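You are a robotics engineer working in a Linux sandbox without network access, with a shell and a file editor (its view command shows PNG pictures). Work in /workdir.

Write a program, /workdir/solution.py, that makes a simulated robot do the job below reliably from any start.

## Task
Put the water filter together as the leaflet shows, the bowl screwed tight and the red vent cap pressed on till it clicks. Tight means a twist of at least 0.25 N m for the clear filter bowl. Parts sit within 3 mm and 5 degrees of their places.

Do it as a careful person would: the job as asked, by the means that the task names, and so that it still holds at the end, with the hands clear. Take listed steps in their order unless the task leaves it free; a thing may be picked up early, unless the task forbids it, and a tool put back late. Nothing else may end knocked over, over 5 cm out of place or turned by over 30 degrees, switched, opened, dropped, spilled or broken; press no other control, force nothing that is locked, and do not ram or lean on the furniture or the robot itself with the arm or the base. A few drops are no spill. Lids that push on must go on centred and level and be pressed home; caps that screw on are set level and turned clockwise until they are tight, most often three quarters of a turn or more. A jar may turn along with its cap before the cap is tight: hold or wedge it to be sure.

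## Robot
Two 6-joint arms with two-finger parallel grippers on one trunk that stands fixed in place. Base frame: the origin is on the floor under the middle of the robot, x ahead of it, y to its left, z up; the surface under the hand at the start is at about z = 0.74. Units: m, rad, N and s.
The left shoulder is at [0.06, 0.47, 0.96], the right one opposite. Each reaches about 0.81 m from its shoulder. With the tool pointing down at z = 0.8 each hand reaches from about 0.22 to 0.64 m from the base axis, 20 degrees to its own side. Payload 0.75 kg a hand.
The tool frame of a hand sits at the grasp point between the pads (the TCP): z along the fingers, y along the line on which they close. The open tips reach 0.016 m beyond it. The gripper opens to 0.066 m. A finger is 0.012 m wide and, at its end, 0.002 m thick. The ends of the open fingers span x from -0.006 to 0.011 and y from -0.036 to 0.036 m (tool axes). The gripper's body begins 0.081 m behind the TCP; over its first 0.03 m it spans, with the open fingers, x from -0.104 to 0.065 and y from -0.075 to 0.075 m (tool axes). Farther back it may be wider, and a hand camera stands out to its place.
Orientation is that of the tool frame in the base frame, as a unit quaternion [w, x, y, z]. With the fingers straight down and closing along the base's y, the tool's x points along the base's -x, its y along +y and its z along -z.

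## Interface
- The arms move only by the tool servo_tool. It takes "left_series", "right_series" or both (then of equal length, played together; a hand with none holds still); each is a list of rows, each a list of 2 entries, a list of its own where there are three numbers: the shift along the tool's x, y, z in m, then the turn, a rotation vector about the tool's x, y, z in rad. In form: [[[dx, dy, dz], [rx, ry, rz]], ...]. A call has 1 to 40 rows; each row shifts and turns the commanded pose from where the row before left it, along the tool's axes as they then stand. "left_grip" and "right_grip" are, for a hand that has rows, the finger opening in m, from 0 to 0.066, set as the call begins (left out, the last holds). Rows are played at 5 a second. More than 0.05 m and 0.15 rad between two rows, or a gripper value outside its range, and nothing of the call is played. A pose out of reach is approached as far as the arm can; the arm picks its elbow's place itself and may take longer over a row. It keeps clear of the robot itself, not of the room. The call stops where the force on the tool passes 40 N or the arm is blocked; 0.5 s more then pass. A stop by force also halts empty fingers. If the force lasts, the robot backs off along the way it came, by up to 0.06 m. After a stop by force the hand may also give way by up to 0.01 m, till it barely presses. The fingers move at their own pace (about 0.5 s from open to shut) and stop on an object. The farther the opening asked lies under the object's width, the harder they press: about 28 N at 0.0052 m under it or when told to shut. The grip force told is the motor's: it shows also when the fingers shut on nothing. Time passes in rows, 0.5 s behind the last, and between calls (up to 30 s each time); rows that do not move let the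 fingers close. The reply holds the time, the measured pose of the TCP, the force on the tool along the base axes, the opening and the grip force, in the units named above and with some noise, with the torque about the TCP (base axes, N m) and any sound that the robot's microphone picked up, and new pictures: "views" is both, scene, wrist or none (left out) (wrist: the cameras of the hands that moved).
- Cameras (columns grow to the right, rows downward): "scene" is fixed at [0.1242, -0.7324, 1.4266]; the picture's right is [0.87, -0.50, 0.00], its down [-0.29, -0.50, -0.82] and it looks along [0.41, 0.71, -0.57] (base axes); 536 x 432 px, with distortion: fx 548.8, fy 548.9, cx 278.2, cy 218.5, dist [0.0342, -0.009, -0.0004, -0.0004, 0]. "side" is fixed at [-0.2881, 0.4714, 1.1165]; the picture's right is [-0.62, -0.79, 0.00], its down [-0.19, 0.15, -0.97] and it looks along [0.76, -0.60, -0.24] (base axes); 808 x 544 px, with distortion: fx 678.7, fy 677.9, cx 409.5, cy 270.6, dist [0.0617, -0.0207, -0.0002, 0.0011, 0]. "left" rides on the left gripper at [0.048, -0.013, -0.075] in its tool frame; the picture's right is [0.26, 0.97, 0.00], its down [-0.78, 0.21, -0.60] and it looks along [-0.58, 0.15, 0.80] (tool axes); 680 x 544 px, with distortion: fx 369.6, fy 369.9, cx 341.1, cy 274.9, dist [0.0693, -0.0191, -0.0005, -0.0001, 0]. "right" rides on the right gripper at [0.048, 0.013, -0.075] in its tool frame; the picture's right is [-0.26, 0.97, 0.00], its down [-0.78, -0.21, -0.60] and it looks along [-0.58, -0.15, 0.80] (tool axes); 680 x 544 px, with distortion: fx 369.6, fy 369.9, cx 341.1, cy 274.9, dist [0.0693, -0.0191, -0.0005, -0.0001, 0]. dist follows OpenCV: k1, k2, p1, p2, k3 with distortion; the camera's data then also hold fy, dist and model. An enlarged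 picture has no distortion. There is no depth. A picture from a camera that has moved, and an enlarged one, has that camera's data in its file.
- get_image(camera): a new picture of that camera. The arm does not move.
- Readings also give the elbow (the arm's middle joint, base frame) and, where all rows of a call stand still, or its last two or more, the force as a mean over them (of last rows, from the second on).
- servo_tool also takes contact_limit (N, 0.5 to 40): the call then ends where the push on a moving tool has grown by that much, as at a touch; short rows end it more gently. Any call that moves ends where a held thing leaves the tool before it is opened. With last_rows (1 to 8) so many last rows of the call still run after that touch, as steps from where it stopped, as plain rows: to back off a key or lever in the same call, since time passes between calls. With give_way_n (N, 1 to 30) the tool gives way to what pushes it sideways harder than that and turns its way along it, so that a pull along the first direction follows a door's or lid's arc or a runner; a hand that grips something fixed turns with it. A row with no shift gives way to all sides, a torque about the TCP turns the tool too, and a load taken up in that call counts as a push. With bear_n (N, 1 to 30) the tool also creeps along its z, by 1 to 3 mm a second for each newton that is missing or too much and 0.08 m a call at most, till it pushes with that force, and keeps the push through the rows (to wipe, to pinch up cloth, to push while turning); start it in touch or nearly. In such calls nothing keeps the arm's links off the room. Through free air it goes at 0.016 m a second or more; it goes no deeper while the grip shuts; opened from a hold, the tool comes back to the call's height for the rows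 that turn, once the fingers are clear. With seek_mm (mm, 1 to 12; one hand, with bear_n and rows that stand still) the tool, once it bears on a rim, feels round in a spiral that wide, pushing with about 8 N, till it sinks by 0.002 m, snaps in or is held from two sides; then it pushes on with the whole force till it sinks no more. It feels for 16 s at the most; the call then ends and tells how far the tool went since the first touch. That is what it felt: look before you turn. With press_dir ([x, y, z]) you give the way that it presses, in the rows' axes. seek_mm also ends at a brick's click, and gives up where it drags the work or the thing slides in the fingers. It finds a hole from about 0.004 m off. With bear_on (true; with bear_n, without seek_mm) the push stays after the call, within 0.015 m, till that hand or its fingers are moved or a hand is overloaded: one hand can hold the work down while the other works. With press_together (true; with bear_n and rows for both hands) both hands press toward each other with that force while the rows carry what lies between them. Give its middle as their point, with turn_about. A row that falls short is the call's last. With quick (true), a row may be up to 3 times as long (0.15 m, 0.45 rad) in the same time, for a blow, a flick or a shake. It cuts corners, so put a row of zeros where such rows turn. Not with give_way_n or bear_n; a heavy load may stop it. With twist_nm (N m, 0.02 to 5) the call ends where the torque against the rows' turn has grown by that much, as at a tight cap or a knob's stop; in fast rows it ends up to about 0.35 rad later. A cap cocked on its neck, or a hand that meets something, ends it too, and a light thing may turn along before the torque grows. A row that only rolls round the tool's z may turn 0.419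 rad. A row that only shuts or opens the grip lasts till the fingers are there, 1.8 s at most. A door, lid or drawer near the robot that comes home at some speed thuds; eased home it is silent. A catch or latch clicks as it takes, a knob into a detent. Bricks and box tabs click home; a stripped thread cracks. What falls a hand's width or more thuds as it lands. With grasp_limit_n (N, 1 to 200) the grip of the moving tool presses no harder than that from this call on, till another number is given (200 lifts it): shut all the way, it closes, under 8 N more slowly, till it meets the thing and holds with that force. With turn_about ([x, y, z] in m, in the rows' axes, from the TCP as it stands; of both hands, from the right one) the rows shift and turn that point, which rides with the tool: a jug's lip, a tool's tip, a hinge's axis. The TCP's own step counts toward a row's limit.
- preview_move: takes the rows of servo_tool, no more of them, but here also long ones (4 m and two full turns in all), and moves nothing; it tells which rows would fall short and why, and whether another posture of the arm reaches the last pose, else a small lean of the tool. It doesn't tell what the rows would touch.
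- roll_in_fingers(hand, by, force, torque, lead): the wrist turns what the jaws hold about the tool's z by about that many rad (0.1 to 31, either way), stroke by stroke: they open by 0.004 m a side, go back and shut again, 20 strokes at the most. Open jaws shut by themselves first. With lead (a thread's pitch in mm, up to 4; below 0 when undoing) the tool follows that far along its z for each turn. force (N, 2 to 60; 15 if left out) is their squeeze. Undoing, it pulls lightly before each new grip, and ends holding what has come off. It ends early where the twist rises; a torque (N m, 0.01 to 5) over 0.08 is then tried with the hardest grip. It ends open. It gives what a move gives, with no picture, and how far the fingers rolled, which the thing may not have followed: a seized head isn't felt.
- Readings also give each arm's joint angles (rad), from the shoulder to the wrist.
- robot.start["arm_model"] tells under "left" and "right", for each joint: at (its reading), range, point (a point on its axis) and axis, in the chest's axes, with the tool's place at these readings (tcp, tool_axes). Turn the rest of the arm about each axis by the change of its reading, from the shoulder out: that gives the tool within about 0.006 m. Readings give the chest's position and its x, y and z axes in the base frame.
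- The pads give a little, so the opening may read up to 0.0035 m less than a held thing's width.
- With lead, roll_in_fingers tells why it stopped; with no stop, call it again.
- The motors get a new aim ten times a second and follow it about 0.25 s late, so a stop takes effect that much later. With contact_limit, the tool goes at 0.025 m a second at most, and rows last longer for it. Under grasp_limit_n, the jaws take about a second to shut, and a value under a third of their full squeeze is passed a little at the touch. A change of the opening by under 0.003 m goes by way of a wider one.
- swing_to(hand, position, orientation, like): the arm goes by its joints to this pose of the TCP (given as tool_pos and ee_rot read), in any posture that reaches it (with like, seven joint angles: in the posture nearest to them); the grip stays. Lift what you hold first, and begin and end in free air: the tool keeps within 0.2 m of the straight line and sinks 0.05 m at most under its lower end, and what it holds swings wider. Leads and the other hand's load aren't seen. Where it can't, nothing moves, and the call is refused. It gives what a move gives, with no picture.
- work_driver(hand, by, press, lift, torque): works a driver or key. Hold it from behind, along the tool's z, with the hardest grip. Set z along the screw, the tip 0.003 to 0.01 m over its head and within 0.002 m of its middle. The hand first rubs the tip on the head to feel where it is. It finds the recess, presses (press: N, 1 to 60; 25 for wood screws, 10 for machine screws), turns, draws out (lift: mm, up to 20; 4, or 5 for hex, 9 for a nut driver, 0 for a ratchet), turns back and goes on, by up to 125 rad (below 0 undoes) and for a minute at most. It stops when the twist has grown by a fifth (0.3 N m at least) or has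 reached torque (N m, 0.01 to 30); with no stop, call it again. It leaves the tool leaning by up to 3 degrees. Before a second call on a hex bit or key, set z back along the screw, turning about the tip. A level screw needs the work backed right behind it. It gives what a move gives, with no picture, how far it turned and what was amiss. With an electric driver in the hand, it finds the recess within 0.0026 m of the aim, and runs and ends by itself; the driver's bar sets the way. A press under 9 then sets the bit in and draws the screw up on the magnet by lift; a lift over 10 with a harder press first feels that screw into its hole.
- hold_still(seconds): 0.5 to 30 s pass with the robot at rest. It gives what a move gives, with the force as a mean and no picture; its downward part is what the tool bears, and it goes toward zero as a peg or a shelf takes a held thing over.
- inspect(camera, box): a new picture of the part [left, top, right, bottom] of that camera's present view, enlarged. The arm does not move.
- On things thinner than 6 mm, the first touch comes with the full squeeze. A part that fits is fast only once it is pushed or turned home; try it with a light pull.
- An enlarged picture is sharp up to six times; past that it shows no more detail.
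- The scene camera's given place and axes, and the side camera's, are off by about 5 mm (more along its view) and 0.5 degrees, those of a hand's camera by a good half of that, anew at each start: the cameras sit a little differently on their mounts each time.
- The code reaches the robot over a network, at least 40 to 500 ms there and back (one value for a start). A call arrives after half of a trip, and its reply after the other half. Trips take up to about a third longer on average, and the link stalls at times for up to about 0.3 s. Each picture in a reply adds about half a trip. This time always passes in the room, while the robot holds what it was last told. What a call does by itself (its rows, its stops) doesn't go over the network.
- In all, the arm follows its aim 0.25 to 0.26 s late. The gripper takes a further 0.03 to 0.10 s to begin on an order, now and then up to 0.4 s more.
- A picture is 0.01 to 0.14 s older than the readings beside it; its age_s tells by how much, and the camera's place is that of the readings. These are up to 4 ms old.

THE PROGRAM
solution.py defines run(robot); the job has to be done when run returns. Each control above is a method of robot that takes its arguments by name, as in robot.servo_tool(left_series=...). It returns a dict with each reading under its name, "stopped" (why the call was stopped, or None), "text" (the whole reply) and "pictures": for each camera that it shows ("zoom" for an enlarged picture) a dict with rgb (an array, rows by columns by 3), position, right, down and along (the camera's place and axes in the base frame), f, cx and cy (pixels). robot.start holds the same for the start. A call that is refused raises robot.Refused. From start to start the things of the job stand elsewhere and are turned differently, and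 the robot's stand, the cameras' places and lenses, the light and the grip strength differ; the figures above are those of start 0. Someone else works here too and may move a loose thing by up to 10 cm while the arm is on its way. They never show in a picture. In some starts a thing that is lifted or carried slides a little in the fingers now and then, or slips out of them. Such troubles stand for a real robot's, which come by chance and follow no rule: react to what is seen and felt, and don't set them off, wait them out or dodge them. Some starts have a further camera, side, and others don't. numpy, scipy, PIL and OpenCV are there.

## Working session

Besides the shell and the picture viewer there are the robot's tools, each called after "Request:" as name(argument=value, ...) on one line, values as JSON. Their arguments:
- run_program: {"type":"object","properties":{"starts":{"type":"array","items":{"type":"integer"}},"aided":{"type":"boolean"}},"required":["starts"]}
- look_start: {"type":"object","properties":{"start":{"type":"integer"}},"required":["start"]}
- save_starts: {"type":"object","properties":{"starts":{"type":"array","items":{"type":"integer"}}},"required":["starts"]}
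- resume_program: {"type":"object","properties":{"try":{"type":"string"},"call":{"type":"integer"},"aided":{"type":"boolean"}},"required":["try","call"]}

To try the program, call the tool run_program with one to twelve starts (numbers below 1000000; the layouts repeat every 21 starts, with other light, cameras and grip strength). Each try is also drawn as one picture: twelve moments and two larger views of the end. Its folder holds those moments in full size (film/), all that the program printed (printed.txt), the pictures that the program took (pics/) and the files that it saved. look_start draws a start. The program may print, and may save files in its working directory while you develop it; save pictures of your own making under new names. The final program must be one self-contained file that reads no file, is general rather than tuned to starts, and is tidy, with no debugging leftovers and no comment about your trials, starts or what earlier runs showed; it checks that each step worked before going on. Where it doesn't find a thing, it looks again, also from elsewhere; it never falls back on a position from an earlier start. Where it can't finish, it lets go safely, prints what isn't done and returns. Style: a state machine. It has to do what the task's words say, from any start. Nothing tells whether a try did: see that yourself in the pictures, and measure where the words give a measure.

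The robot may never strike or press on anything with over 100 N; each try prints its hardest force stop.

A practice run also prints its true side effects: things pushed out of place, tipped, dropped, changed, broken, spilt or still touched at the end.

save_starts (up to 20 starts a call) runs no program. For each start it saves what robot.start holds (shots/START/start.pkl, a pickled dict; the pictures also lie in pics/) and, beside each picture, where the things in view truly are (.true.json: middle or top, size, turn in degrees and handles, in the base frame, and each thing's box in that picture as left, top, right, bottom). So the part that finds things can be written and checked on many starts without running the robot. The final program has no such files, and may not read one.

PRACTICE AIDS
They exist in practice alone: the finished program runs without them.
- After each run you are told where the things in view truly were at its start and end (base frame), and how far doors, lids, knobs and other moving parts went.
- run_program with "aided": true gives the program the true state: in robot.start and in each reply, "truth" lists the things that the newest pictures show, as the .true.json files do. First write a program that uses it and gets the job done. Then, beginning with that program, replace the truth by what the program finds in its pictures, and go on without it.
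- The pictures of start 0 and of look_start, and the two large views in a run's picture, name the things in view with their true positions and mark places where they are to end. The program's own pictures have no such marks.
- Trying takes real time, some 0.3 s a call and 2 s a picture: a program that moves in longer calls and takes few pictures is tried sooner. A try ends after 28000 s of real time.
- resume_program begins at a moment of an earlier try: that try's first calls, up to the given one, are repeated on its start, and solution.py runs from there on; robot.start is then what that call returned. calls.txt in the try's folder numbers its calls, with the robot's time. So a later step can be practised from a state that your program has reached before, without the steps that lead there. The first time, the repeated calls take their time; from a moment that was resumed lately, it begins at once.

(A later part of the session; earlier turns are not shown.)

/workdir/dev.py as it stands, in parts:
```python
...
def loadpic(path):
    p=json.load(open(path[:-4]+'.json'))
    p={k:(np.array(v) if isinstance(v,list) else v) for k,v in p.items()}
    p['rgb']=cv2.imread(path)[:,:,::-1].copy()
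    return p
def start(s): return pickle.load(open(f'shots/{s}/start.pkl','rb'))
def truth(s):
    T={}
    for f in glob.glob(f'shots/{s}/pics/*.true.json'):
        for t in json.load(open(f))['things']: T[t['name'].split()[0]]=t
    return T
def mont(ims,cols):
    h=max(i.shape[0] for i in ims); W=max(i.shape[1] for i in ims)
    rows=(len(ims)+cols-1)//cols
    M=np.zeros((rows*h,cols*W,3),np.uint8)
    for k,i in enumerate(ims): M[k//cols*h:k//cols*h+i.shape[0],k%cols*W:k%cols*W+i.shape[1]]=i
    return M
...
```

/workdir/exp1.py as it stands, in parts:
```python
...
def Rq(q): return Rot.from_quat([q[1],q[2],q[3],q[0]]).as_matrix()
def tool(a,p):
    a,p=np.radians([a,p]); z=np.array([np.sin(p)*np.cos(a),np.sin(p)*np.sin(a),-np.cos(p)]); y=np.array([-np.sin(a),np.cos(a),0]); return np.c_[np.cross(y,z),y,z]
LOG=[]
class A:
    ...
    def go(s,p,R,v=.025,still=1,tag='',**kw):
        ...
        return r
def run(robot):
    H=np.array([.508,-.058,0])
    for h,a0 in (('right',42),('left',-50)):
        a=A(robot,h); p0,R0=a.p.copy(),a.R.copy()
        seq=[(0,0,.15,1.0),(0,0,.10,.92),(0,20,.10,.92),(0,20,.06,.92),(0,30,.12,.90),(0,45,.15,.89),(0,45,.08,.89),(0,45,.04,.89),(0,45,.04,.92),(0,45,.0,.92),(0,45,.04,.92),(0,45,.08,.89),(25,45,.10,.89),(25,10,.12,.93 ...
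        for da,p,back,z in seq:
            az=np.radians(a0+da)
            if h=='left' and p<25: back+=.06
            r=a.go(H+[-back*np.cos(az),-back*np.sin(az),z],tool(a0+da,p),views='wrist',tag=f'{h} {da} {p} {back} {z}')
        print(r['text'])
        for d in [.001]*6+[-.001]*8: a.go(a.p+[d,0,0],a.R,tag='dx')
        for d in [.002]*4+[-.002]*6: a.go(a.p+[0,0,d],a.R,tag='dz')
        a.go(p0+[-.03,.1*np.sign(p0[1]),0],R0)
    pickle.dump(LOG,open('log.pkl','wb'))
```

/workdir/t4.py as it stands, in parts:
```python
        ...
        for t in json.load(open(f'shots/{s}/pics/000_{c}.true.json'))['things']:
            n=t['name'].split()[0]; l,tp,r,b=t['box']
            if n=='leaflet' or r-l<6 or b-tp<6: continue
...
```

View /workdir/tmp/a.png

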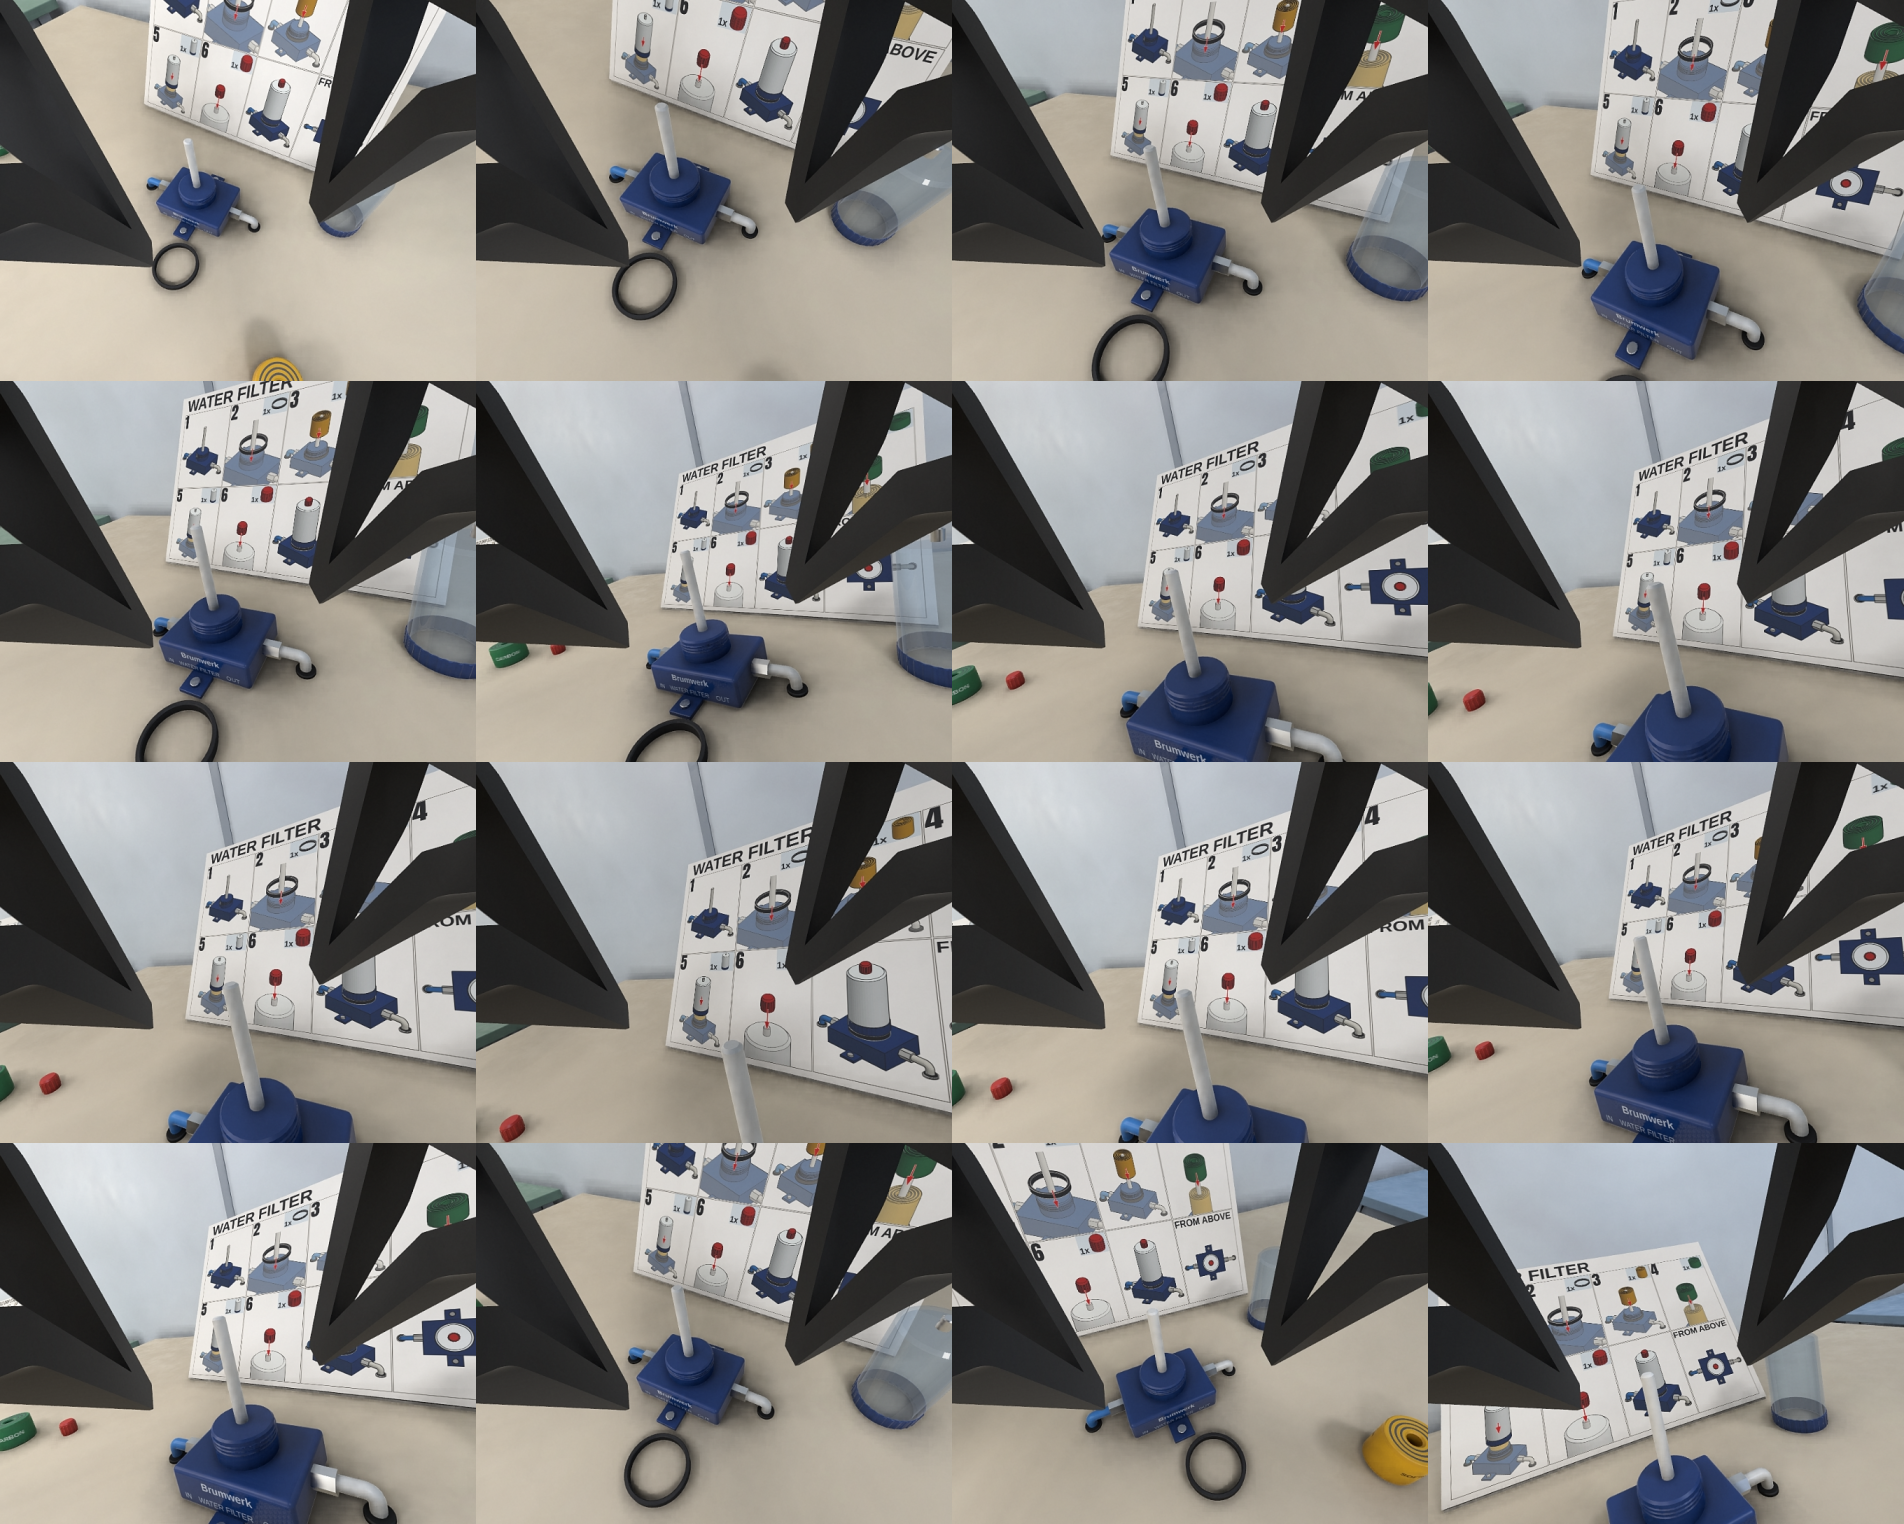

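```bash
cd /workdir; sed -i "s/n=t\['name'\].split()\[0\]; l,tp,r,b=t\['box'\]/n=t['name'].split()[0]; l,tp,r,b=t.get('box',[0,0,0,0])/" t4.py; python3 t4.py
```

```text
black 137 [[-0.11, -0.04, 0.05, 0.13, 0.19], [-0.27, -0.19, -0.06, 0.02, 0.09], [15.0, 19.0, 35.0, 50.0, 54.0]]
yellow 138 [[0.19, 0.23, 0.28, 0.32, 0.34], [-1.32, -1.28, -1.15, -0.96, -0.92], [94.0, 114.4, 159.0, 207.58, 226.0]]
green 134 [[-0.69, -0.63, -0.53, -0.44, -0.39], [-0.49, -0.42, -0.31, -0.21, -0.19], [35.0, 61.82, 93.0, 116.7, 136.0]]
clear 123 [[-0.39, -0.29, -0.19, -0.11, -0.09], [0.31, 0.33, 0.39, 0.47, 0.54], [37.0, 47.0, 70.0, 90.45, 103.0]]
red 126 [[0.72, 0.82, 1.0, 1.1, 1.19], [-0.24, -0.19, -0.11, -0.03, 0.02], [58.0, 80.0, 136.0, 180.38, 201.0]]
table 128 [[-0.03, 0.01, 0.07, 0.19, 0.47], [-0.21, -0.17, -0.12, -0.04, 0.46], [99.0, 121.4, 170.0, 219.0, 235.0]]
finger 40 [[-0.09, -0.02, 0.02, 0.11, 0.14], [-0.12, -0.1, -0.02, 0.04, 0.07], [28.0, 29.95, 43.5, 55.05, 62.0]]
```

```bash
cd /workdir; mkdir -p src; cat > src/v0.py <<'E'
import cv2
import numpy as np
from scipy.spatial.transform import Rotation

MM = 0.001
UP = np.array([0.0, 0.0, 1.0])

def unit(v):
    v = np.asarray(v, float)
    return v / np.linalg.norm(v)

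def turn(vector):
    return cv2.Rodrigues(np.asarray(vector, float))[0]

def turn_vector(matrix):
    return Rotation.from_matrix(matrix).as_rotvec()

def pose(rotation=None, position=(0, 0, 0)):
    result = np.eye(4)
    if rotation is not None:
        result[:3, :3] = rotation
    result[:3, 3] = position
    return result

def inverse(t):
    return pose(t[:3, :3].T, -t[:3, :3].T @ t[:3, 3])

def apply(t, points):
    return points @ t[:3, :3].T + t[:3, 3]

def ramp(x, low, high):
    return np.clip((x - low) / (high - low), 0.0, 1.0)

class View:
    def __init__(self, picture):
        self.rgb = np.asarray(picture["rgb"], np.float32)
        self.height, self.width = self.rgb.shape[:2]
        u, _, vt = np.linalg.svd(np.column_stack([picture[k] for k in ("right", "down", "along")]))
        self.pose = pose(u @ vt, picture["position"])
        self.focal = np.array([picture["f"], picture.get("fy", picture["f"])], float)
        self.centre = np.array([picture["cx"], picture["cy"]], float)
        self.dist = np.asarray(picture.get("dist", np.zeros(5)), float)
        self.white = max(float(np.percentile(self.rgb[::4, ::4].mean(2), 75)), 60.0)

    def pixels(self, points):
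        depth = np.maximum(points[..., 2], 0.005)
        x, y = points[..., 0] / depth, points[..., 1] / depth
        k1, k2, p1, p2, k3 = self.dist
        r2 = np.minimum(x * x + y * y, 2.0)
        scale = 1 + r2 * (k1 + r2 * (k2 + r2 * k3))
        u = x * scale + 2 * p1 * x * y + p2 * (r2 + 2 * x * x)
        v = y * scale + p1 * (r2 + 2 * y * y) + 2 * p2 * x * y
        return np.stack([u, v], -1) * self.focal + self.centre

    def contains(self, uv, margin=0.0):
        return ((uv[..., 0] >= margin) & (uv[..., 0] <= self.width - 1 - margin)
                & (uv[..., 1] >= margin) & (uv[..., 1] <= self.height - 1 - margin))

    def likeness(self, colour, rgb):
        logs = np.log(rgb + 6.0)
        a, b = logs[..., 0] - logs[..., 1], logs[..., 2] - logs[..., 1]
        light = rgb.max(-1) / self.white
        if colour == "blue":
            return ramp(b - 0.5 * a, 0.3, 0.5) * ramp(b, 0.12, 0.25)
        if colour == "yellow":
            return ramp(-b, 0.4, 0.65) * ramp(a, -0.05, 0.1) * ramp(-a, -0.7, -0.5)
        if colour == "green":
            return ramp(-a - np.maximum(b, 0), 0.12, 0.3)
        if colour == "red":
            return ramp(a, 0.38, 0.6) * ramp(b, -0.7, -0.5)
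        grey = ramp(-np.hypot(a, b), -0.45, -0.3)
        if colour == "black":
            return ramp(-light, -0.5, -0.36) * grey
        return ramp(light, 0.35, 0.5) * grey

def sample(image, uv):
    flat = np.ascontiguousarray(uv.reshape(len(uv), -1, 2), np.float32)
    values = cv2.remap(image, flat, None, cv2.INTER_LINEAR, borderMode=cv2.BORDER_REPLICATE)
    return values.reshape(uv.shape[:-1] + image.shape[2:])

def lathe(profile, count=72):
    angle = np.linspace(0, 2 * np.pi, count, endpoint=False)
    return MM * np.concatenate([np.column_stack([r * np.cos(angle), r * np.sin(angle), np.full(count, z)]) for r, z in profile])

def block(size, centre=(0, 0, 0), radius=0.0):
    ball = lathe([(np.cos(e), np.sin(e)) for e in np.linspace(-1.5, 1.5, 9)], 16) * radius if radius else np.zeros((1, 3))
    corners = np.array([[x, y, z] for x in (-1, 1) for y in (-1, 1) for z in (-1, 1)]) * (np.array(size) / 2 - radius)
    return (MM * (corners + centre)[:, None] + ball).reshape(-1, 3)

class Piece:
    def __init__(self, points, colour=None, hole=False, name=''):
        self.points, self.colour, self.hole, self.name = points, colour, hole, name

def hull_of(view, points):
    flat = points[:, :2] / np.maximum(points[:, 2:], 0.005)
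    order = cv2.convexHull((flat * 1000).astype(np.float32), returnPoints=False)[:, 0]
    return order, flat[order]

def depth_within(polygon, flat):
    edge = np.roll(polygon, -1, 0) - polygon
    length = np.linalg.norm(edge, axis=1)
    good = length > 1e-6
    normal = np.column_stack([-edge[good, 1], edge[good, 0]]) / length[good, None]
    return (flat @ normal.T - (polygon[good] * normal).sum(1)).min(1)

def outline(view, points, placed, spacing):
    """samples on the outline of a convex piece: body points, pixels, outward normals"""
    seen = apply(placed, points)
    order, flat = hull_of(view, seen)
    order = np.append(order, order[0])
    flat = np.vstack([flat, flat[:1]])
    along = np.concatenate([[0], np.cumsum(np.linalg.norm(np.diff(flat, axis=0), axis=1))]) * view.focal[0]
    count = int(np.clip(along[-1] / spacing, 24, 260))
    at = (np.arange(count) + 0.5) * along[-1] / count
    index = np.searchsorted(along, at) - 1
    share = ((at - along[index]) / (along[index + 1] - along[index]))[:, None]
    step = points[order[index + 1]] - points[order[index]]
    body = points[order[index]] + share * step
    uv = view.pixels(apply(placed, body))
    tangent = view.pixels(apply(placed, body + 0.01 * step)) - uv
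    tangent /= np.linalg.norm(tangent, axis=1, keepdims=True) + 1e-12
    return body, uv, np.column_stack([tangent[:, 1], -tangent[:, 0]]), flat[:-1]

def find_edges(view, colour, uv, normal, reach):
    """distance along each normal to the edge where the colour ends, and a weight"""
    step = max(0.5, reach / 16)
    pad = int(np.ceil(4.0 / step)) + 1
    s = np.arange(-int(reach / step) - pad, int(reach / step) + pad + 1) * step
    tangent = normal[:, ::-1] * [1, -1]
    grid = uv[:, None, None] + s[None, :, None, None] * normal[:, None, None] + np.array([-1.3, 0, 1.3])[None, None, :, None] * tangent[:, None, None]
    profile = sample(view.rgb, grid).mean(2)
    smooth = cv2.GaussianBlur(profile, (0, 1), sigmaX=max(0.7 / step, 0.6), sigmaY=0, borderType=cv2.BORDER_REPLICATE) if False else cv2.sepFilter2D(profile, -1, cv2.getGaussianKernel(9, max(0.7 / step, 0.6)), np.ones(1), borderType=cv2.BORDER_REPLICATE)
    slope = np.linalg.norm(np.gradient(smooth, axis=1), axis=2) / step
    gap = max(int(round(2.5 / step)), 1)
    if colour == "faint":
        gate = 1.0
        strength = slope / (slope + 2.0)
    else:
        like = view.likeness(colour, smooth)
        inner, outer = np.roll(like, gap, 1), np.roll(like, -gap, 1)
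        gate = inner * (1 - outer) if colour != "white" else inner * (1 - 0.4 * outer)
        strength = slope / (slope + 4.0)
    peak = (slope >= np.roll(slope, 1, 1)) & (slope > np.roll(slope, -1, 1)) & (np.abs(s) <= reach)
    quality = gate * strength * peak
    best = (quality * np.exp(-0.7 * (s / reach) ** 2)).argmax(1).clip(1, len(s) - 2)
    rows = np.arange(len(uv))
    left, mid, right = slope[rows, best - 1], slope[rows, best], slope[rows, best + 1]
    shift = 0.5 * (left - right) / np.minimum(left - 2 * mid + right, -1e-6)
    weight = quality[rows, best]
    return s[best] + step * shift.clip(-0.5, 0.5), np.where(weight > 0.2, weight, 0.0)

def match(view, bodies, poses, reach, spacing=4.0):
    traced = []
    for k, (pieces, placed) in enumerate(zip(bodies, poses)):
        for piece in pieces:
            if apply(placed, piece.points)[:, 2].min() > 0.01:
                traced.append((k, piece, placed) + outline(view, piece.points, placed, spacing))
    found = []
    for k, piece, placed, body, uv, normal, _ in traced:
        if piece.colour is None:
            continue
        seen = apply(placed, body)
        flat = seen[:, :2] / seen[:, 2:]
        keep = view.contains(uv, 5)
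        for k2, other, placed2, _, _, _, polygon in traced:
            if other is piece or not keep.any():
                continue
            inside = depth_within(polygon, flat) * view.focal[0]
            if piece.hole and other.hole and k2 == k:
                keep &= inside > 0
            elif other.hole or (piece.hole and k2 == k) or piece.colour == "white" and k2 == k:
                continue
            elif k2 == k or np.linalg.norm(placed2[:3, 3]) < np.linalg.norm(placed[:3, 3]):
                keep &= inside < -2.0
        if keep.sum() < 3:
            continue
        normal = normal[keep] * (-1 if piece.hole else 1)
        offset, weight = find_edges(view, piece.colour, uv[keep], normal, reach)
        found.append(dict(body=k, piece=piece, points=body[keep], normal=normal, weight=weight, target=uv[keep] + offset[:, None] * normal))
    return found

def fit(view, bodies, place, sigma, reaches=(12, 8, 5, 3, 2), start=None):
    info = np.diag(1 / np.asarray(sigma) ** 2)
    x = np.zeros(len(info)) if start is None else start.copy()
    for reach in reaches:
        found = match(view, bodies, place(x), reach)
        if not found:
            return None
        weight = np.concatenate([f["weight"] for f in found])
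        def residual(x):
            poses = place(x)
            return np.concatenate([((view.pixels(apply(poses[f["body"]], f["points"])) - f["target"]) * f["normal"]).sum(1) for f in found])
        r = residual(x)
        jacobian = np.column_stack([(residual(x + 1e-5 * e) - r) / 1e-5 for e in np.eye(len(x))])
        dx = np.zeros(len(x))
        for scale in np.geomspace(reach, max(reach / 4, 0.6), 6):
            w = weight / (1 + ((r + jacobian @ dx) / scale) ** 2) ** 2 / max(scale, 1.0) ** 2
            total = jacobian.T @ (jacobian * w[:, None]) + info
            dx = -np.linalg.solve(total, jacobian.T @ (w * r) + info @ x)
        x = x + dx
    r = r + jacobian @ dx
    i = 0
    for f in found:
        f["error"] = r[i:i + len(f["weight"])]; i += len(f["weight"])
    return x, np.linalg.inv(total), found

def coarse(view, bodies, poses, reach):
    """pixel shift that best lays the outlines on their colours"""
    offs = np.arange(-reach, reach + 1, 2)
    total = np.zeros((len(offs), len(offs)))
    maps = {}
    for f in match(view, bodies, poses, 2, 6.0):
        c = f["piece"].colour
        if c in ("white", "faint"):
            continue
        if c not in maps:
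            maps[c] = cv2.GaussianBlur(view.likeness(c, view.rgb).astype(np.float32), (0, 0), 2.0)
        uv = view.pixels(apply(poses[f["body"]], f["points"]))
        shift = np.stack(np.meshgrid(offs, offs), -1).reshape(-1, 1, 2)
        a = sample(maps[c], uv - 3 * f["normal"] + shift); b = sample(maps[c], uv + 4 * f["normal"] + shift)
        total += (a * (1 - b)).sum(1).reshape(total.shape)
    j, i = np.unravel_index(total.argmax(), total.shape)
    return np.array([offs[i], offs[j]], float)
E
cat > t5.py <<'E'
from dev import *
from src.v0 import *
import sys
def head(d):
    return [Piece(block((d['bw'],d['bl'],d['bh']),(0,0,d['bh']/2),d['br']),'blue',name='block'),
      Piece(lathe([(d['nr'],d['bh']),(d['nt'],d['nh']-13),(d['nt'],d['nh']-4),(d['nr'],d['nh']-1.5),(d['nr']-1.5,d['nh'])]),'blue',name='neck'),
      Piece(lathe([(5,d['nh']),(5,d['th']-1.5),(3.5,d['th'])],36),'white',name='tube'),
      Piece(block((120,22,4),(0,0,2))),Piece(block((16,186,22),(0,0,11)))]
D=dict(bw=76,bl=100,bh=28,br=3,nr=24.4,nt=25.3,nh=53,th=137)
RING=[Piece(lathe([(28.8,0),(29.5,.7),(29.5,7.3),(28.8,8)]),'black',name='ring'),Piece(lathe([(26,.5)]),'black',True,'hole'),Piece(lathe([(26,7.5)]),'black',True,'hole')]
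cyl=lambda r,h,c,col:[Piece(lathe([(r-c,0),(r,c),(r,h-c),(r-c,h)]),col,name=col)]
MOD=dict(black=RING,yellow=cyl(22,48,1,'yellow'),green=cyl(22,32,1,'green'),red=[Piece(lathe([(8.8,0),(8.8,14.5),(7,17)]),'red',name='red')])
def draw(v,found,poses,k=1):
    im=cv2.resize(v.rgb.astype(np.uint8)[:,:,::-1],None,fx=k,fy=k,interpolation=cv2.INTER_CUBIC)
    for f in found:
        uv=v.pixels(apply(poses[f['body']],f['points']))
        for u,w,e in zip(uv,f['weight'],f['error']):
            cv2.circle(im,tuple(np.round((u+.5)*k-.5).astype(int)),1,(0,255,0) if w>0 and abs(e)<.7 else (0,255,255) if w>0 else (0,0,255),-1)
    return im
if __name__=='__main__':
  T=truth(1); H=np.array([.51,-.058,.74]); yaw=0.0
  for h in ['right','left']:
    ims=[]
    for fn in sorted(glob.glob(f'runs/004_start1/pics/*_{h}.png')):
        v=View(loadpic(fn)); bodies=[head(D)]+list(MOD.values())
        W=[pose(None,[*T[n]['centre'][:2],.74]) for n in MOD]
        def place(x):
            C=inverse(v.pose@pose(turn(x[:3]),x[3:6]))
            return [C@pose(turn([0,0,yaw+x[8]]),H+[x[6],x[7],0])]+[C@w for w in W]
        s=coarse(v,bodies,place(np.zeros(9)),60); x0=np.zeros(9); x0[:2]=[s[1]/370,-s[0]/370]
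        r=fit(v,bodies,place,[.07]*3+[.01]*3+[.005,.005,.1],start=x0,reaches=(16,12,8,5,3,2))
        x,C,found=r
        print(fn[-13:],s,'rot',np.round(np.degrees(x[:3]),2),'tr',np.round(x[3:8]*1e3,1),np.round(np.degrees(x[8]),1),'sd',np.round(np.degrees(np.sqrt(np.diag(C)[:3])),2),' '.join('%s %.2f'%(f['piece'].name,np.median(f['error'][f['weight']>0])) for f in found if (f['weight']>0).sum()>10))
        ims.append(draw(v,found,place(x))[::-1,::-1])
    cv2.imwrite(f'tmp/{h}.png',mont([ims[i] for i in (2,4,7,9,14,16)],3))
E
python3 t5.py
```

```text
000_right.png [16. -4.] rot [-0.07 -2.4   1.69] tr [-1.7  2.2 -0.6 10.5  8. ] -0.2 sd [0.48 0.36 0.14] block 0.30 tube 0.03 ring 0.01 hole -0.22 hole -0.26 yellow 0.08
001_right.png [10.  6.] rot [ 1.19 -1.99  1.6 ] tr [-1.8  1.5 -2.3  9.7  7.8] 0.2 sd [0.36 0.17 0.2 ] block -0.04 tube -0.03 ring -0.00 hole -0.36 hole -0.42 yellow 0.07
002_right.png [8. 6.] rot [ 1.45 -2.77  2.47] tr [ 1.   2.2 -3.7 10.5  5.8] -1.1 sd [0.31 1.15 1.61] block 0.01 tube -0.15 ring -0.10 hole -0.45 hole -0.31
003_right.png [4. 8.] rot [ 1.58 -2.81  2.36] tr [ 1.2  2.  -2.6 10.5  5.2] -1.3 sd [0.42 1.57 1.14] block 0.09 tube -0.04 ring -0.22 hole -0.51 hole -0.26
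005_right.png [10. 20.] rot [ 1.79 -0.86  0.75] tr [-6.  -1.5 -8.7  3.1  0.9] 1.2 sd [0.38 1.85 1.3 ] block 0.03 tube -0.10
006_right.png [ 2. 10.] rot [ 0.94 -2.59  2.19] tr [ 2.  -0.9 -4.1 11.4  6.2] -0.9 sd [0.5  1.67 0.83] block 0.11 neck -0.05 tube -0.09 ring -0.27 hole -0.48 hole -0.13
007_right.png [0. 6.] rot [ 1.57 -0.97  1.34] tr [ 2.8  0.1 -3.6 11.4  8.1] 0.1 sd [0.21 0.09 0.13] block 0.01 neck 0.19 tube -0.09 ring -0.25 hole -0.99 green 0.03 red -0.16
009_right.png [4. 0.] rot [ 1.29 -1.69  2.  ] tr [ 0.5  0.1 -8.6  7.9  4.7] -0.6 sd [0.35 0.38 0.13] block -0.04 neck 0.03 tube -0.25 green -0.11 red -0.25
010_right.png [2. 2.] rot [ 1.41 -1.59  1.77] tr [ 2.3  0.3 -4.3  8.8  8.2] -0.0 sd [0.32 0.4  0.12] block -0.10 neck -0.24 tube -0.12 red -0.08
011_right.png [4. 0.] rot [ 1.4  -1.6   1.73] tr [ 1.4  0.7 -4.4  8.9  7.8] -0.2 sd [0.29 0.34 0.11] block -0.05 neck -0.30 tube -0.13 green -0.05 red -0.04
013_right.png [0. 2.] rot [ 1.57 -2.24  1.84] tr [ 1.6  3.4 -8.7  2.5  2. ] 0.5 sd [0.7  0.93 0.38] tube 0.05 red -0.42
014_right.png [2. 0.] rot [ 1.43 -1.59  1.73] tr [ 1.7  0.8 -4.1  9.   8.2] -0.2 sd [0.27 0.34 0.11] block -0.06 neck -0.34 tube -0.18 green -0.01 red 0.01
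015_right.png [4. 0.] rot [ 1.17 -1.58  1.98] tr [-0.3 -0.5 -9.8  7.4  3.7] -0.6 sd [0.37 0.38 0.13] block -0.15 neck 0.18 tube -0.24 green -0.01 red -0.34
017_right.png [0. 2.] rot [ 1.35 -1.31  2.  ] tr [ 1.2 -0.3 -8.5  7.9  5. ] -0.4 sd [0.32 0.38 0.13] block -0.12 neck 0.06 tube -0.20 green -0.14 red -0.23
018_right.png [6. 8.] rot [ 1.49 -1.85  1.41] tr [-0.9  3.  -2.5 10.2  8. ] 0.2 sd [0.37 0.15 0.15] block 0.00 tube -0.15 ring -0.13 hole -0.47 hole -0.36
019_right.png [12.  0.] rot [ 0.21 -2.27  1.69] tr [-0.9  4.3 -1.6 10.5  7.5] -0.1 sd [0.29 0.13 0.09] block 0.21 tube -0.02 ring -0.10 hole -0.46 hole -0.38 yellow 0.21
021_right.png [20. -6.] rot [ 0.32 -2.74  1.78] tr [-5.6  6.5 -4.7  1.4  1.3] -0.7 sd [0.51 2.32 0.43] block 0.03 neck -0.22 tube -0.10
/000_left.png [-12.   0.] rot [-0.17  1.83 -0.14] tr [-0.1 -2.3 -0.6 -0.2  1.6] 1.3 sd [0.72 0.58 0.21] ring -0.13 hole -0.13 green 0.06 red -0.07
/054_left.png [-10.   6.] rot [ 1.2   1.36 -0.29] tr [ 0.8  0.5 -1.8 10.3  7. ] -0.2 sd [0.35 0.23 0.11] block 0.06 tube 0.06 ring -0.11 hole -0.24 hole -0.22 green 0.03 red -0.38
/055_left.png [-10.   6.] rot [ 0.97  1.3  -0.21] tr [ 1.4 -0.  -2.1 -2.8  5.9] 0.9 sd [0.55 0.45 0.16] tube 0.02 ring -0.25 hole -0.20 hole -0.13 red -0.09
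/056_left.png [-8.  8.] rot [ 1.51  0.21 -0.38] tr [ 5.4  0.5  1.3  7.3 -3.7] -3.3 sd [0.57 0.39 0.15] tube -0.08 ring -0.09 hole -0.36 hole -0.13
/058_left.png [-8. 10.] rot [ 1.26  0.92 -0.2 ] tr [ 2.5  0.3 -0.3  6.8 -3.5] -4.7 sd [0.51 0.15 0.13] block -0.28 tube -0.04 ring -0.11 hole -0.50 hole -0.27 yellow 0.04
/059_left.png [-8. 10.] rot [ 1.53  0.6  -0.65] tr [ 4.1 -0.1  1.   7.1 -2.9] -3.2 sd [0.37 0.11 0.11] block -0.25 tube 0.04 ring -0.16 hole -0.54 hole -0.19 yellow -0.04
/060_left.png [-6. 12.] rot [ 1.45  0.37 -0.68] tr [ 3.8 -1.5  1.3  3.3  0.2] -8.9 sd [0.38 0.17 0.12] block -0.55 tube 0.00 ring -0.22 hole -0.66 hole -0.02 yellow -0.01
/062_left.png [14. 18.] rot [ 3.18 -0.56 -0.1 ] tr [-4.9  3.4 -1.5  0.8  0.6] -1.8 sd [0.68 2.38 0.48] block 0.07 neck -0.29 tube -0.14
/063_left.png [16. 24.] rot [ 2.77 -0.58 -0.18] tr [-5.1  0.7 -0.8  0.9  0.8] -1.5 sd [0.58 2.63 0.52] block 0.05 neck -0.34 tube -0.04
/064_left.png [16. 24.] rot [ 2.49 -0.63 -0.11] tr [-5.  -0.2 -0.8  0.9  0.8] -1.6 sd [0.56 2.61 0.59] block 0.06 neck -0.36 tube -0.02
/066_left.png [-60. -60.] rot [ 0.11  0.15 -0.45] tr [ 0.6  0.7 -1.5  0.2 -0.4] -0.0 sd [3.14 3.4  0.83] tube 0.02
/067_left.png [16. 24.] rot [ 2.59 -0.64 -0.12] tr [-4.9 -0.2 -0.6  0.9  0.8] -1.4 sd [0.57 2.63 0.57] block -0.00 neck -0.28 tube -0.02
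/068_left.png [14. 18.] rot [ 2.98 -0.44 -0.07] tr [-4.8  2.5 -1.6  0.9  0.6] -2.2 sd [0.67 2.39 0.53] block 0.01 neck -0.19 tube -0.04
/070_left.png [ 2. 10.] rot [2.45 0.16 0.61] tr [-2.7  6.4 -4.2  0.8  0.1] -1.1 sd [0.67 2.25 0.45] block 0.11 neck -0.23 tube -0.14
/071_left.png [-14.   2.] rot [0.48 1.53 0.05] tr [ 2.3  0.1  0.8 -4.5  2.5] 4.4 sd [0.42 0.1  0.06] tube 0.18 ring -0.26 hole -0.19 hole -0.09 yellow 0.02 red -0.31
/072_left.png [-2.  8.] rot [1.7  0.02 0.17] tr [ 4.   4.  -0.4 10.3  5.2] -0.9 sd [0.37 1.17 1.14] block 0.04 tube -0.14 ring -0.09 hole -0.30 hole -0.17
/074_left.png [6. 6.] rot [ 1.54 -0.34 -0.96] tr [2.5 2.6 1.1 1.4 4.2] -1.8 sd [0.78 1.11 0.36] tube -0.02 yellow 0.07
```

View /workdir/tmp/right.png

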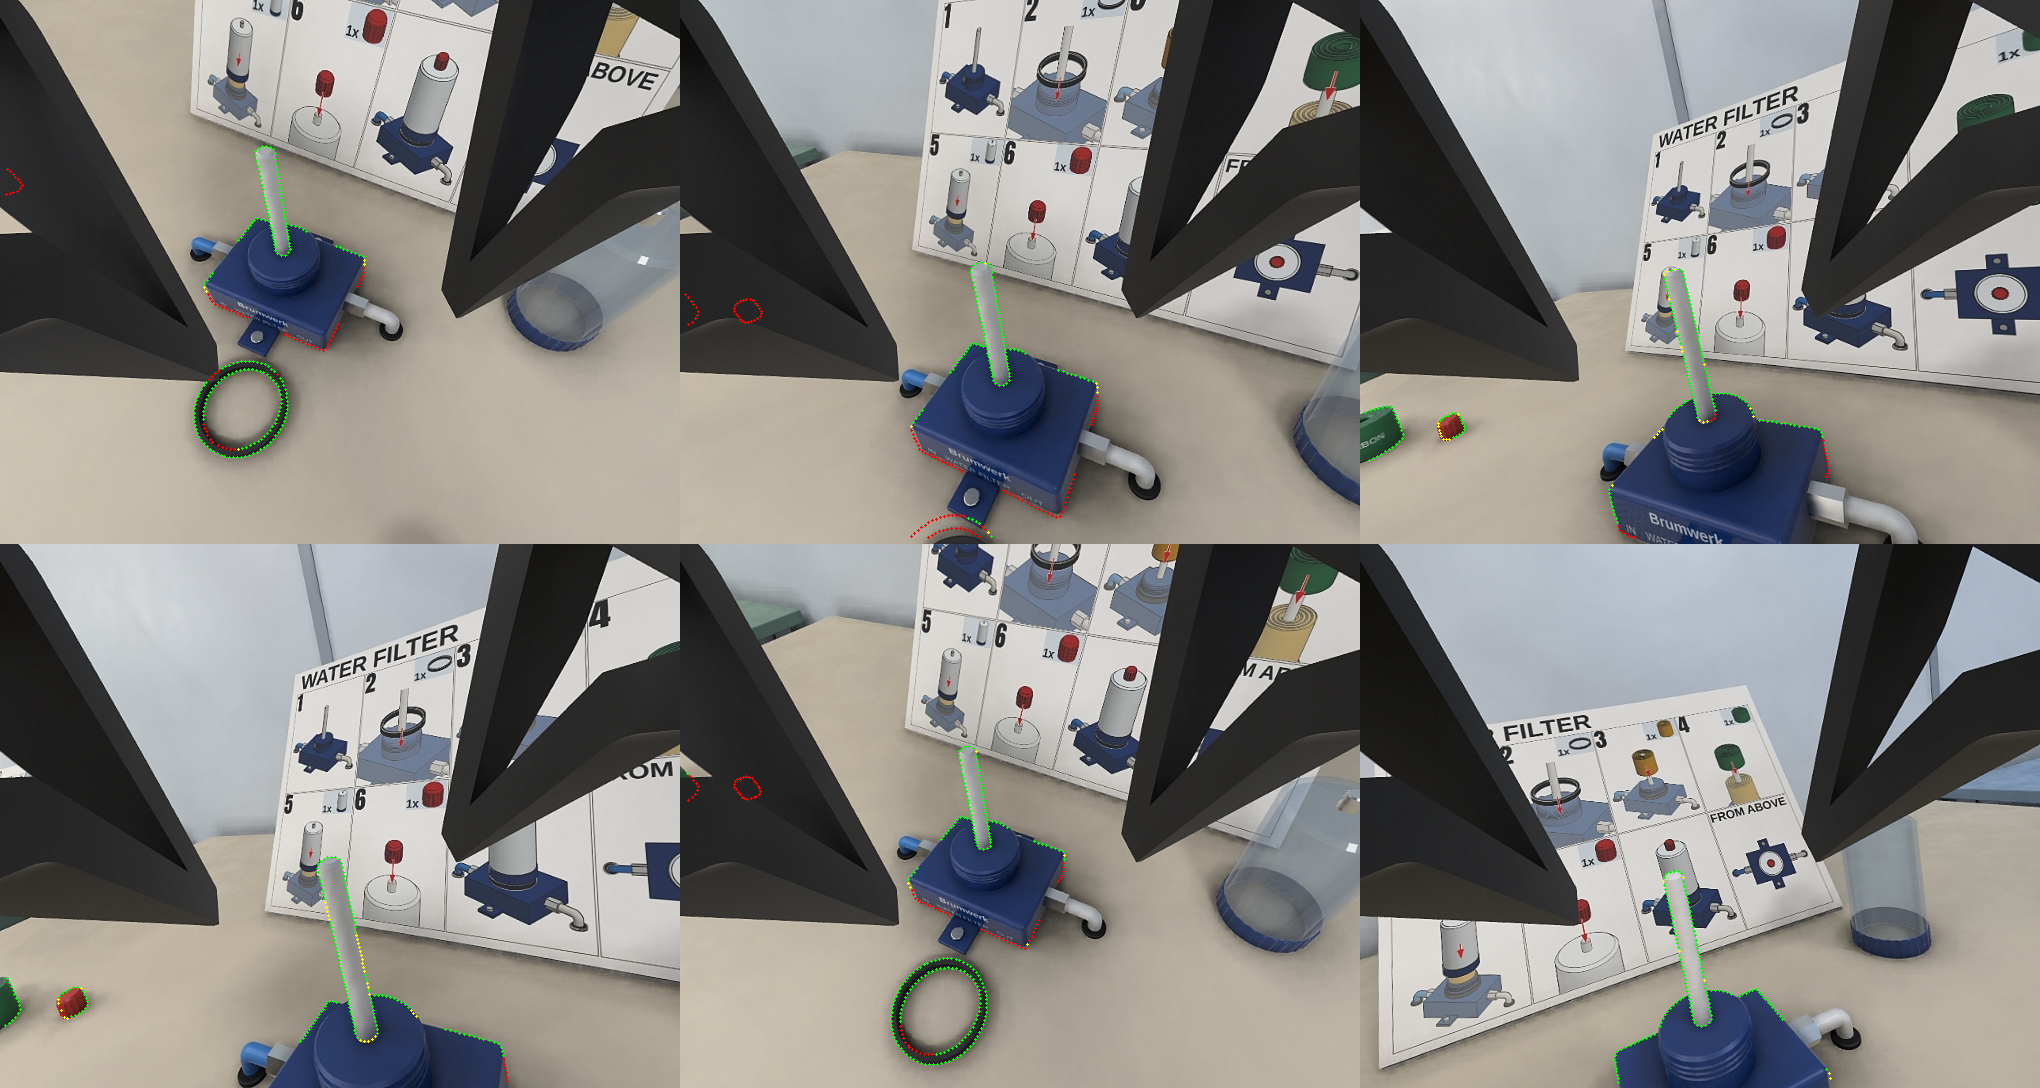

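```bash
cd /workdir; python3 - <<'E'
s=open('exp1.py').read()
s=s[:s.index('def run(robot)')]+'''
def zoom(robot,a,r,P,half):
    p=r['pictures'][a.h]; d=np.array(P)-p['position']; z=d@p['along']; u=p['cx']+p['f']*d@p['right']/z+OFF[a.h][0]; v=p['cy']+p['f']*d@p['down']/z+OFF[a.h][1]; w=half*p['f']/z
    b=[int(max(0,u-w*1.25)),int(max(0,v-w)),int(min(680,u+w*1.25)),int(min(544,v+w))]
    try: robot.inspect(camera=a.h,box=b)
    except robot.Refused as e: print(e)
OFF={'right':(8,6),'left':(-8,8)}
def run(robot):
    H=np.array([.52,-.05,0])
    a=A(robot,'right'); p0,R0=a.p.copy(),a.R.copy()
    def look(P,az,p,back,z,zs=()):
        r=a.go(np.array([P[0]-back*np.cos(np.radians(az)),P[1]-back*np.sin(np.radians(az)),z]),tool(az,p),views='wrist',tag=f'{az} {p} {back} {z}')
        if 'out of reach' in r['text']: print([l for l in r['text'].split('\\n') if 'reach' in l]); a.p=np.array(r[a.h+'_tool_pos']); a.R=Rq(r[a.h+'_ee_rot'])
        for zz,half in zs: zoom(robot,a,r,[P[0],P[1],zz],half)
    look(H,42,10,.12,.95)
    look(H,42,25,.06,.86,[(.77,.07)])
    look(H,42,35,.045,.83,[(.78,.035),(.87,.015)])
    look(H,42,40,.03,.885,[(.87,.015)])
    look(H,20,20,.14,.95)
    look(H,0,20,.10,.88,[(.77,.07)])
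    look(H,0,0,.16,.98)
    look(H,70,0,.16,.98)
    look(H,80,25,.10,.92)
    look(H,90,20,.08,.88,[(.77,.07)])
    look(H,42,0,.2,1.0)
    B=[.584,-.244]
    look(B,25,0,.14,.98)
    look(B,25,20,.08,.90,[(.85,.03),(.75,.04)])
    look(B,25,25,.08,.82,[(.85,.03),(.75,.04)])
    look(B,25,0,.14,.98)
    Y=[.362,-.223]
    look(Y,40,0,.05,.90)
    look(Y,40,0,.01,.82,[(.77,.04)])
    look(Y,40,0,.05,.90)
    G=[.425,-.067]
    look(G,48,0,.05,.90)
    look(G,48,10,.02,.79,[(.744,.035)])
    look(G,48,0,.05,.90)
    a.go(p0+[-.03,-.15,0],R0)
    a=A(robot,'left')
    look(H,-50,10,.22,.98)
    look(H,-50,25,.12,.92)
    look(H,-50,40,.045,.85,[(.78,.04)])
    look(H,-50,10,.22,.98)
    look(H,-15,10,.2,.98)
    look(H,-80,10,.22,.98)
    C=[.516,.242]
    look(C,-27,0,.1,.95)
    look(C,-27,25,.01,.78,[(.748,.015)])
    look(C,-27,0,.1,.95)
    C=[.48,.314]
    look(C,-20,15,.02,.80,[(.756,.035)])
    look(C,-20,0,.1,.95)
    pickle.dump(LOG,open('log.pkl','wb'))
'''
open('solution.py','w').write(s)
E
```

```text
(no output)
```

Request:
run_program(starts=[1])

```text
start 1: the program ran to its end; ended at 95 s after 48 calls; force stops 0; side effects: none; picture: runs/005_start1/film.png
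truly, at the start (base frame, m): black seal ring middle [0.425, -0.067, 0.744], turned 76.0 degrees; yellow softener cartridge middle [0.362, -0.223, 0.764], turned 169.0 degrees; green carbon cartridge middle [0.48, 0.314, 0.756], turned 60.0 degrees; clear filter bowl middle [0.584, -0.244, 0.799], turned -175.0 degrees; red vent cap middle [0.516, 0.242, 0.748], turned 163.0 degrees
truly, at the end (base frame, m): black seal ring middle [0.425, -0.067, 0.744], turned 76.0 degrees; yellow softener cartridge middle [0.362, -0.223, 0.764], turned 169.0 degrees; green carbon cartridge middle [0.48, 0.314, 0.756], turned 60.0 degrees; clear filter bowl middle [0.584, -0.244, 0.799], turned -175.0 degrees; red vent cap middle [0.516, 0.242, 0.748], turned 163.0 degrees
2] [-13.5, -8.3, -0.2] [0.23, -0.23, -0.15]
42 0 0.2 1.0 30.1 None err mm [ 0.4  0.7 -6.4] deg [-0.2  0.5 -0.2] [10.0, 9.2, 0.2] [0.24, -0.1, -0.02]
25 0 0.14 0.98 32.7 None err mm [-1.8 -0.8  0.2] deg [ 0.5  0.5 -0. ] [-10.7, -4.4, -2.7] [0.2, -0.29, 0.01]
25 20 0.08 0.9 34.8 None err mm [1.3 0.2 3.6] deg [ 0.5  0.2 -0.2] [1.7, 0.9, 4.8] [-0.19, 0.31, 0.02]
25 25 0.08 0.82 38.2 None err mm [0.4 2.2 5.4] deg [ 0.5  0.1 -0. ] [1.2, 0.8, 4.8] [-0.2, 0.25, 0.08]
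25 0 0.14 0.98 42.3 None err mm [ -2.3   0.1 -10.3] deg [0.1 1.4 0.2] [0.9, 1.4, -5.1] [0.08, -0.34, -0.01]
40 0 0.05 0.9 45.0 None err mm [ 0.1 -0.9 -3.6] deg [-0.1  0.8 -0.1] [9.2, 6.8, -1.2] [-0.26, 0.22, 0.05]
40 0 0.01 0.82 47.2 None err mm [-1.5 -1.4  2.3] deg [ 0.2  0.4 -0.3] [-5.5, -4.0, 3.2] [-0.26, 0.21, 0.07]
40 0 0.05 0.9 49.9 None err mm [ 0.5  3.  -3.3] deg [ 0.3  0.5 -0.1] [7.8, 5.6, -4.1] [0.23, -0.28, -0.03]
48 0 0.05 0.9 52.7 None err mm [0.7 0.2 1.2] deg [ 0.3  0.1 -0.2] [-8.9, -10.3, -1.0] [0.2, -0.31, 0.03]
48 10 0.02 0.79 55.1 None err mm [3.  1.2 4.2] deg [ 0.4 -0.2 -0. ] [0.8, 0.2, 5.2] [-0.22, 0.15, 0.02]
48 0 0.05 0.9 58.1 None err mm [ -2.5  -1.6 -11.9] deg [-0.9  1.1 -0.1] [0.9, 1.1, -5.9] [0.3, -0.19, -0.02]
 61.8 None err mm [ 0.2  0.8 -0.9] deg [ 0.1  0.1 -0. ] [4.7, 7.2, 0.9] [0.22, -0.24, 0.01]
-50 10 0.22 0.98 64.5 None err mm [ 0.5 -0.4  5.3] deg [-0.8 -0.3  0.1] [1.6, -1.7, 4.8] [0.25, 0.08, 0.01]
-50 25 0.12 0.92 66.8 None err mm [-2.1  0.5 -0.9] deg [0.2 0.7 0.2] [-10.5, 10.5, -0.7] [0.26, 0.09, -0.02]
-50 40 0.045 0.85 69.2 None err mm [0.8 0.1 0.8] deg [0.1 0.3 0.3] [-3.7, 5.0, 3.1] [0.07, 0.2, 0.02]
-50 10 0.22 0.98 73.0 None err mm [-0.8 -1.3 -7.8] deg [ 0.4  0.9 -0.1] [6.8, -7.8, -2.2] [-0.23, -0.06, 0.03]
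-15 10 0.2 0.98 75.5 None err mm [-1.4  0.3  0.7] deg [-0.1  0.1 -0.4] [-8.9, 15.9, -4.9] [-0.26, 0.01, -0.03]
-80 10 0.22 0.98 78.9 None err mm [-2.   1.3  0.6] deg [-0.4  0.1  0.3] [-13.4, 9.0, -4.2] [-0.01, -0.21, 0.07]
-27 0 0.1 0.95 81.9 None err mm [-0.5 -2.7 -6.9] deg [-0.6  0.9 -0.2] [12.0, -6.4, -0.1] [0.0, 0.27, -0.02]
-27 25 0.01 0.78 84.8 None err mm [ 1.8 -3.6  3.3] deg [-0.9  0.   0. ] [2.4, -0.3, 3.8] [0.14, 0.23, -0.04]
-27 0 0.1 0.95 88.4 None err mm [ -4.6  -1.1 -10.3] deg [-0.1  1.6  0. ] [0.4, 0.1, -7.3] [-0.09, -0.19, 0.05]
-20 15 0.02 0.8 91.1 None err mm [ 0.9 -5.6  3.1] deg [-0.9 -0.4 -0.4] [2.5, -2.2, 4.8] [0.17, 0.2, -0.11]
-20 0 0.1 0.95 94.5 None err mm [-3.1 -1.5 -9.1] deg [-0.5  1.2  0.1] [0.4, -0.5, -6.5] [-0.17, -0.19, 0.04]
```

```bash
cd /workdir; python3 -c "
from dev import *
fs=sorted(glob.glob('runs/005_start1/pics/*_zoom.png'))
print([f[-12:-9] for f in fs])
ims=[cv2.resize(cv2.imread(f)[::-1,::-1],None,fx=.75,fy=.75,interpolation=cv2.INTER_AREA) for f in fs]
cv2.imwrite('tmp/a.png',mont(ims,4))
"
```

```text
['004', '006', '007', '010', '014', '020', '025', '027', '029', '030', '035', '041', '049', '058', '062']
```

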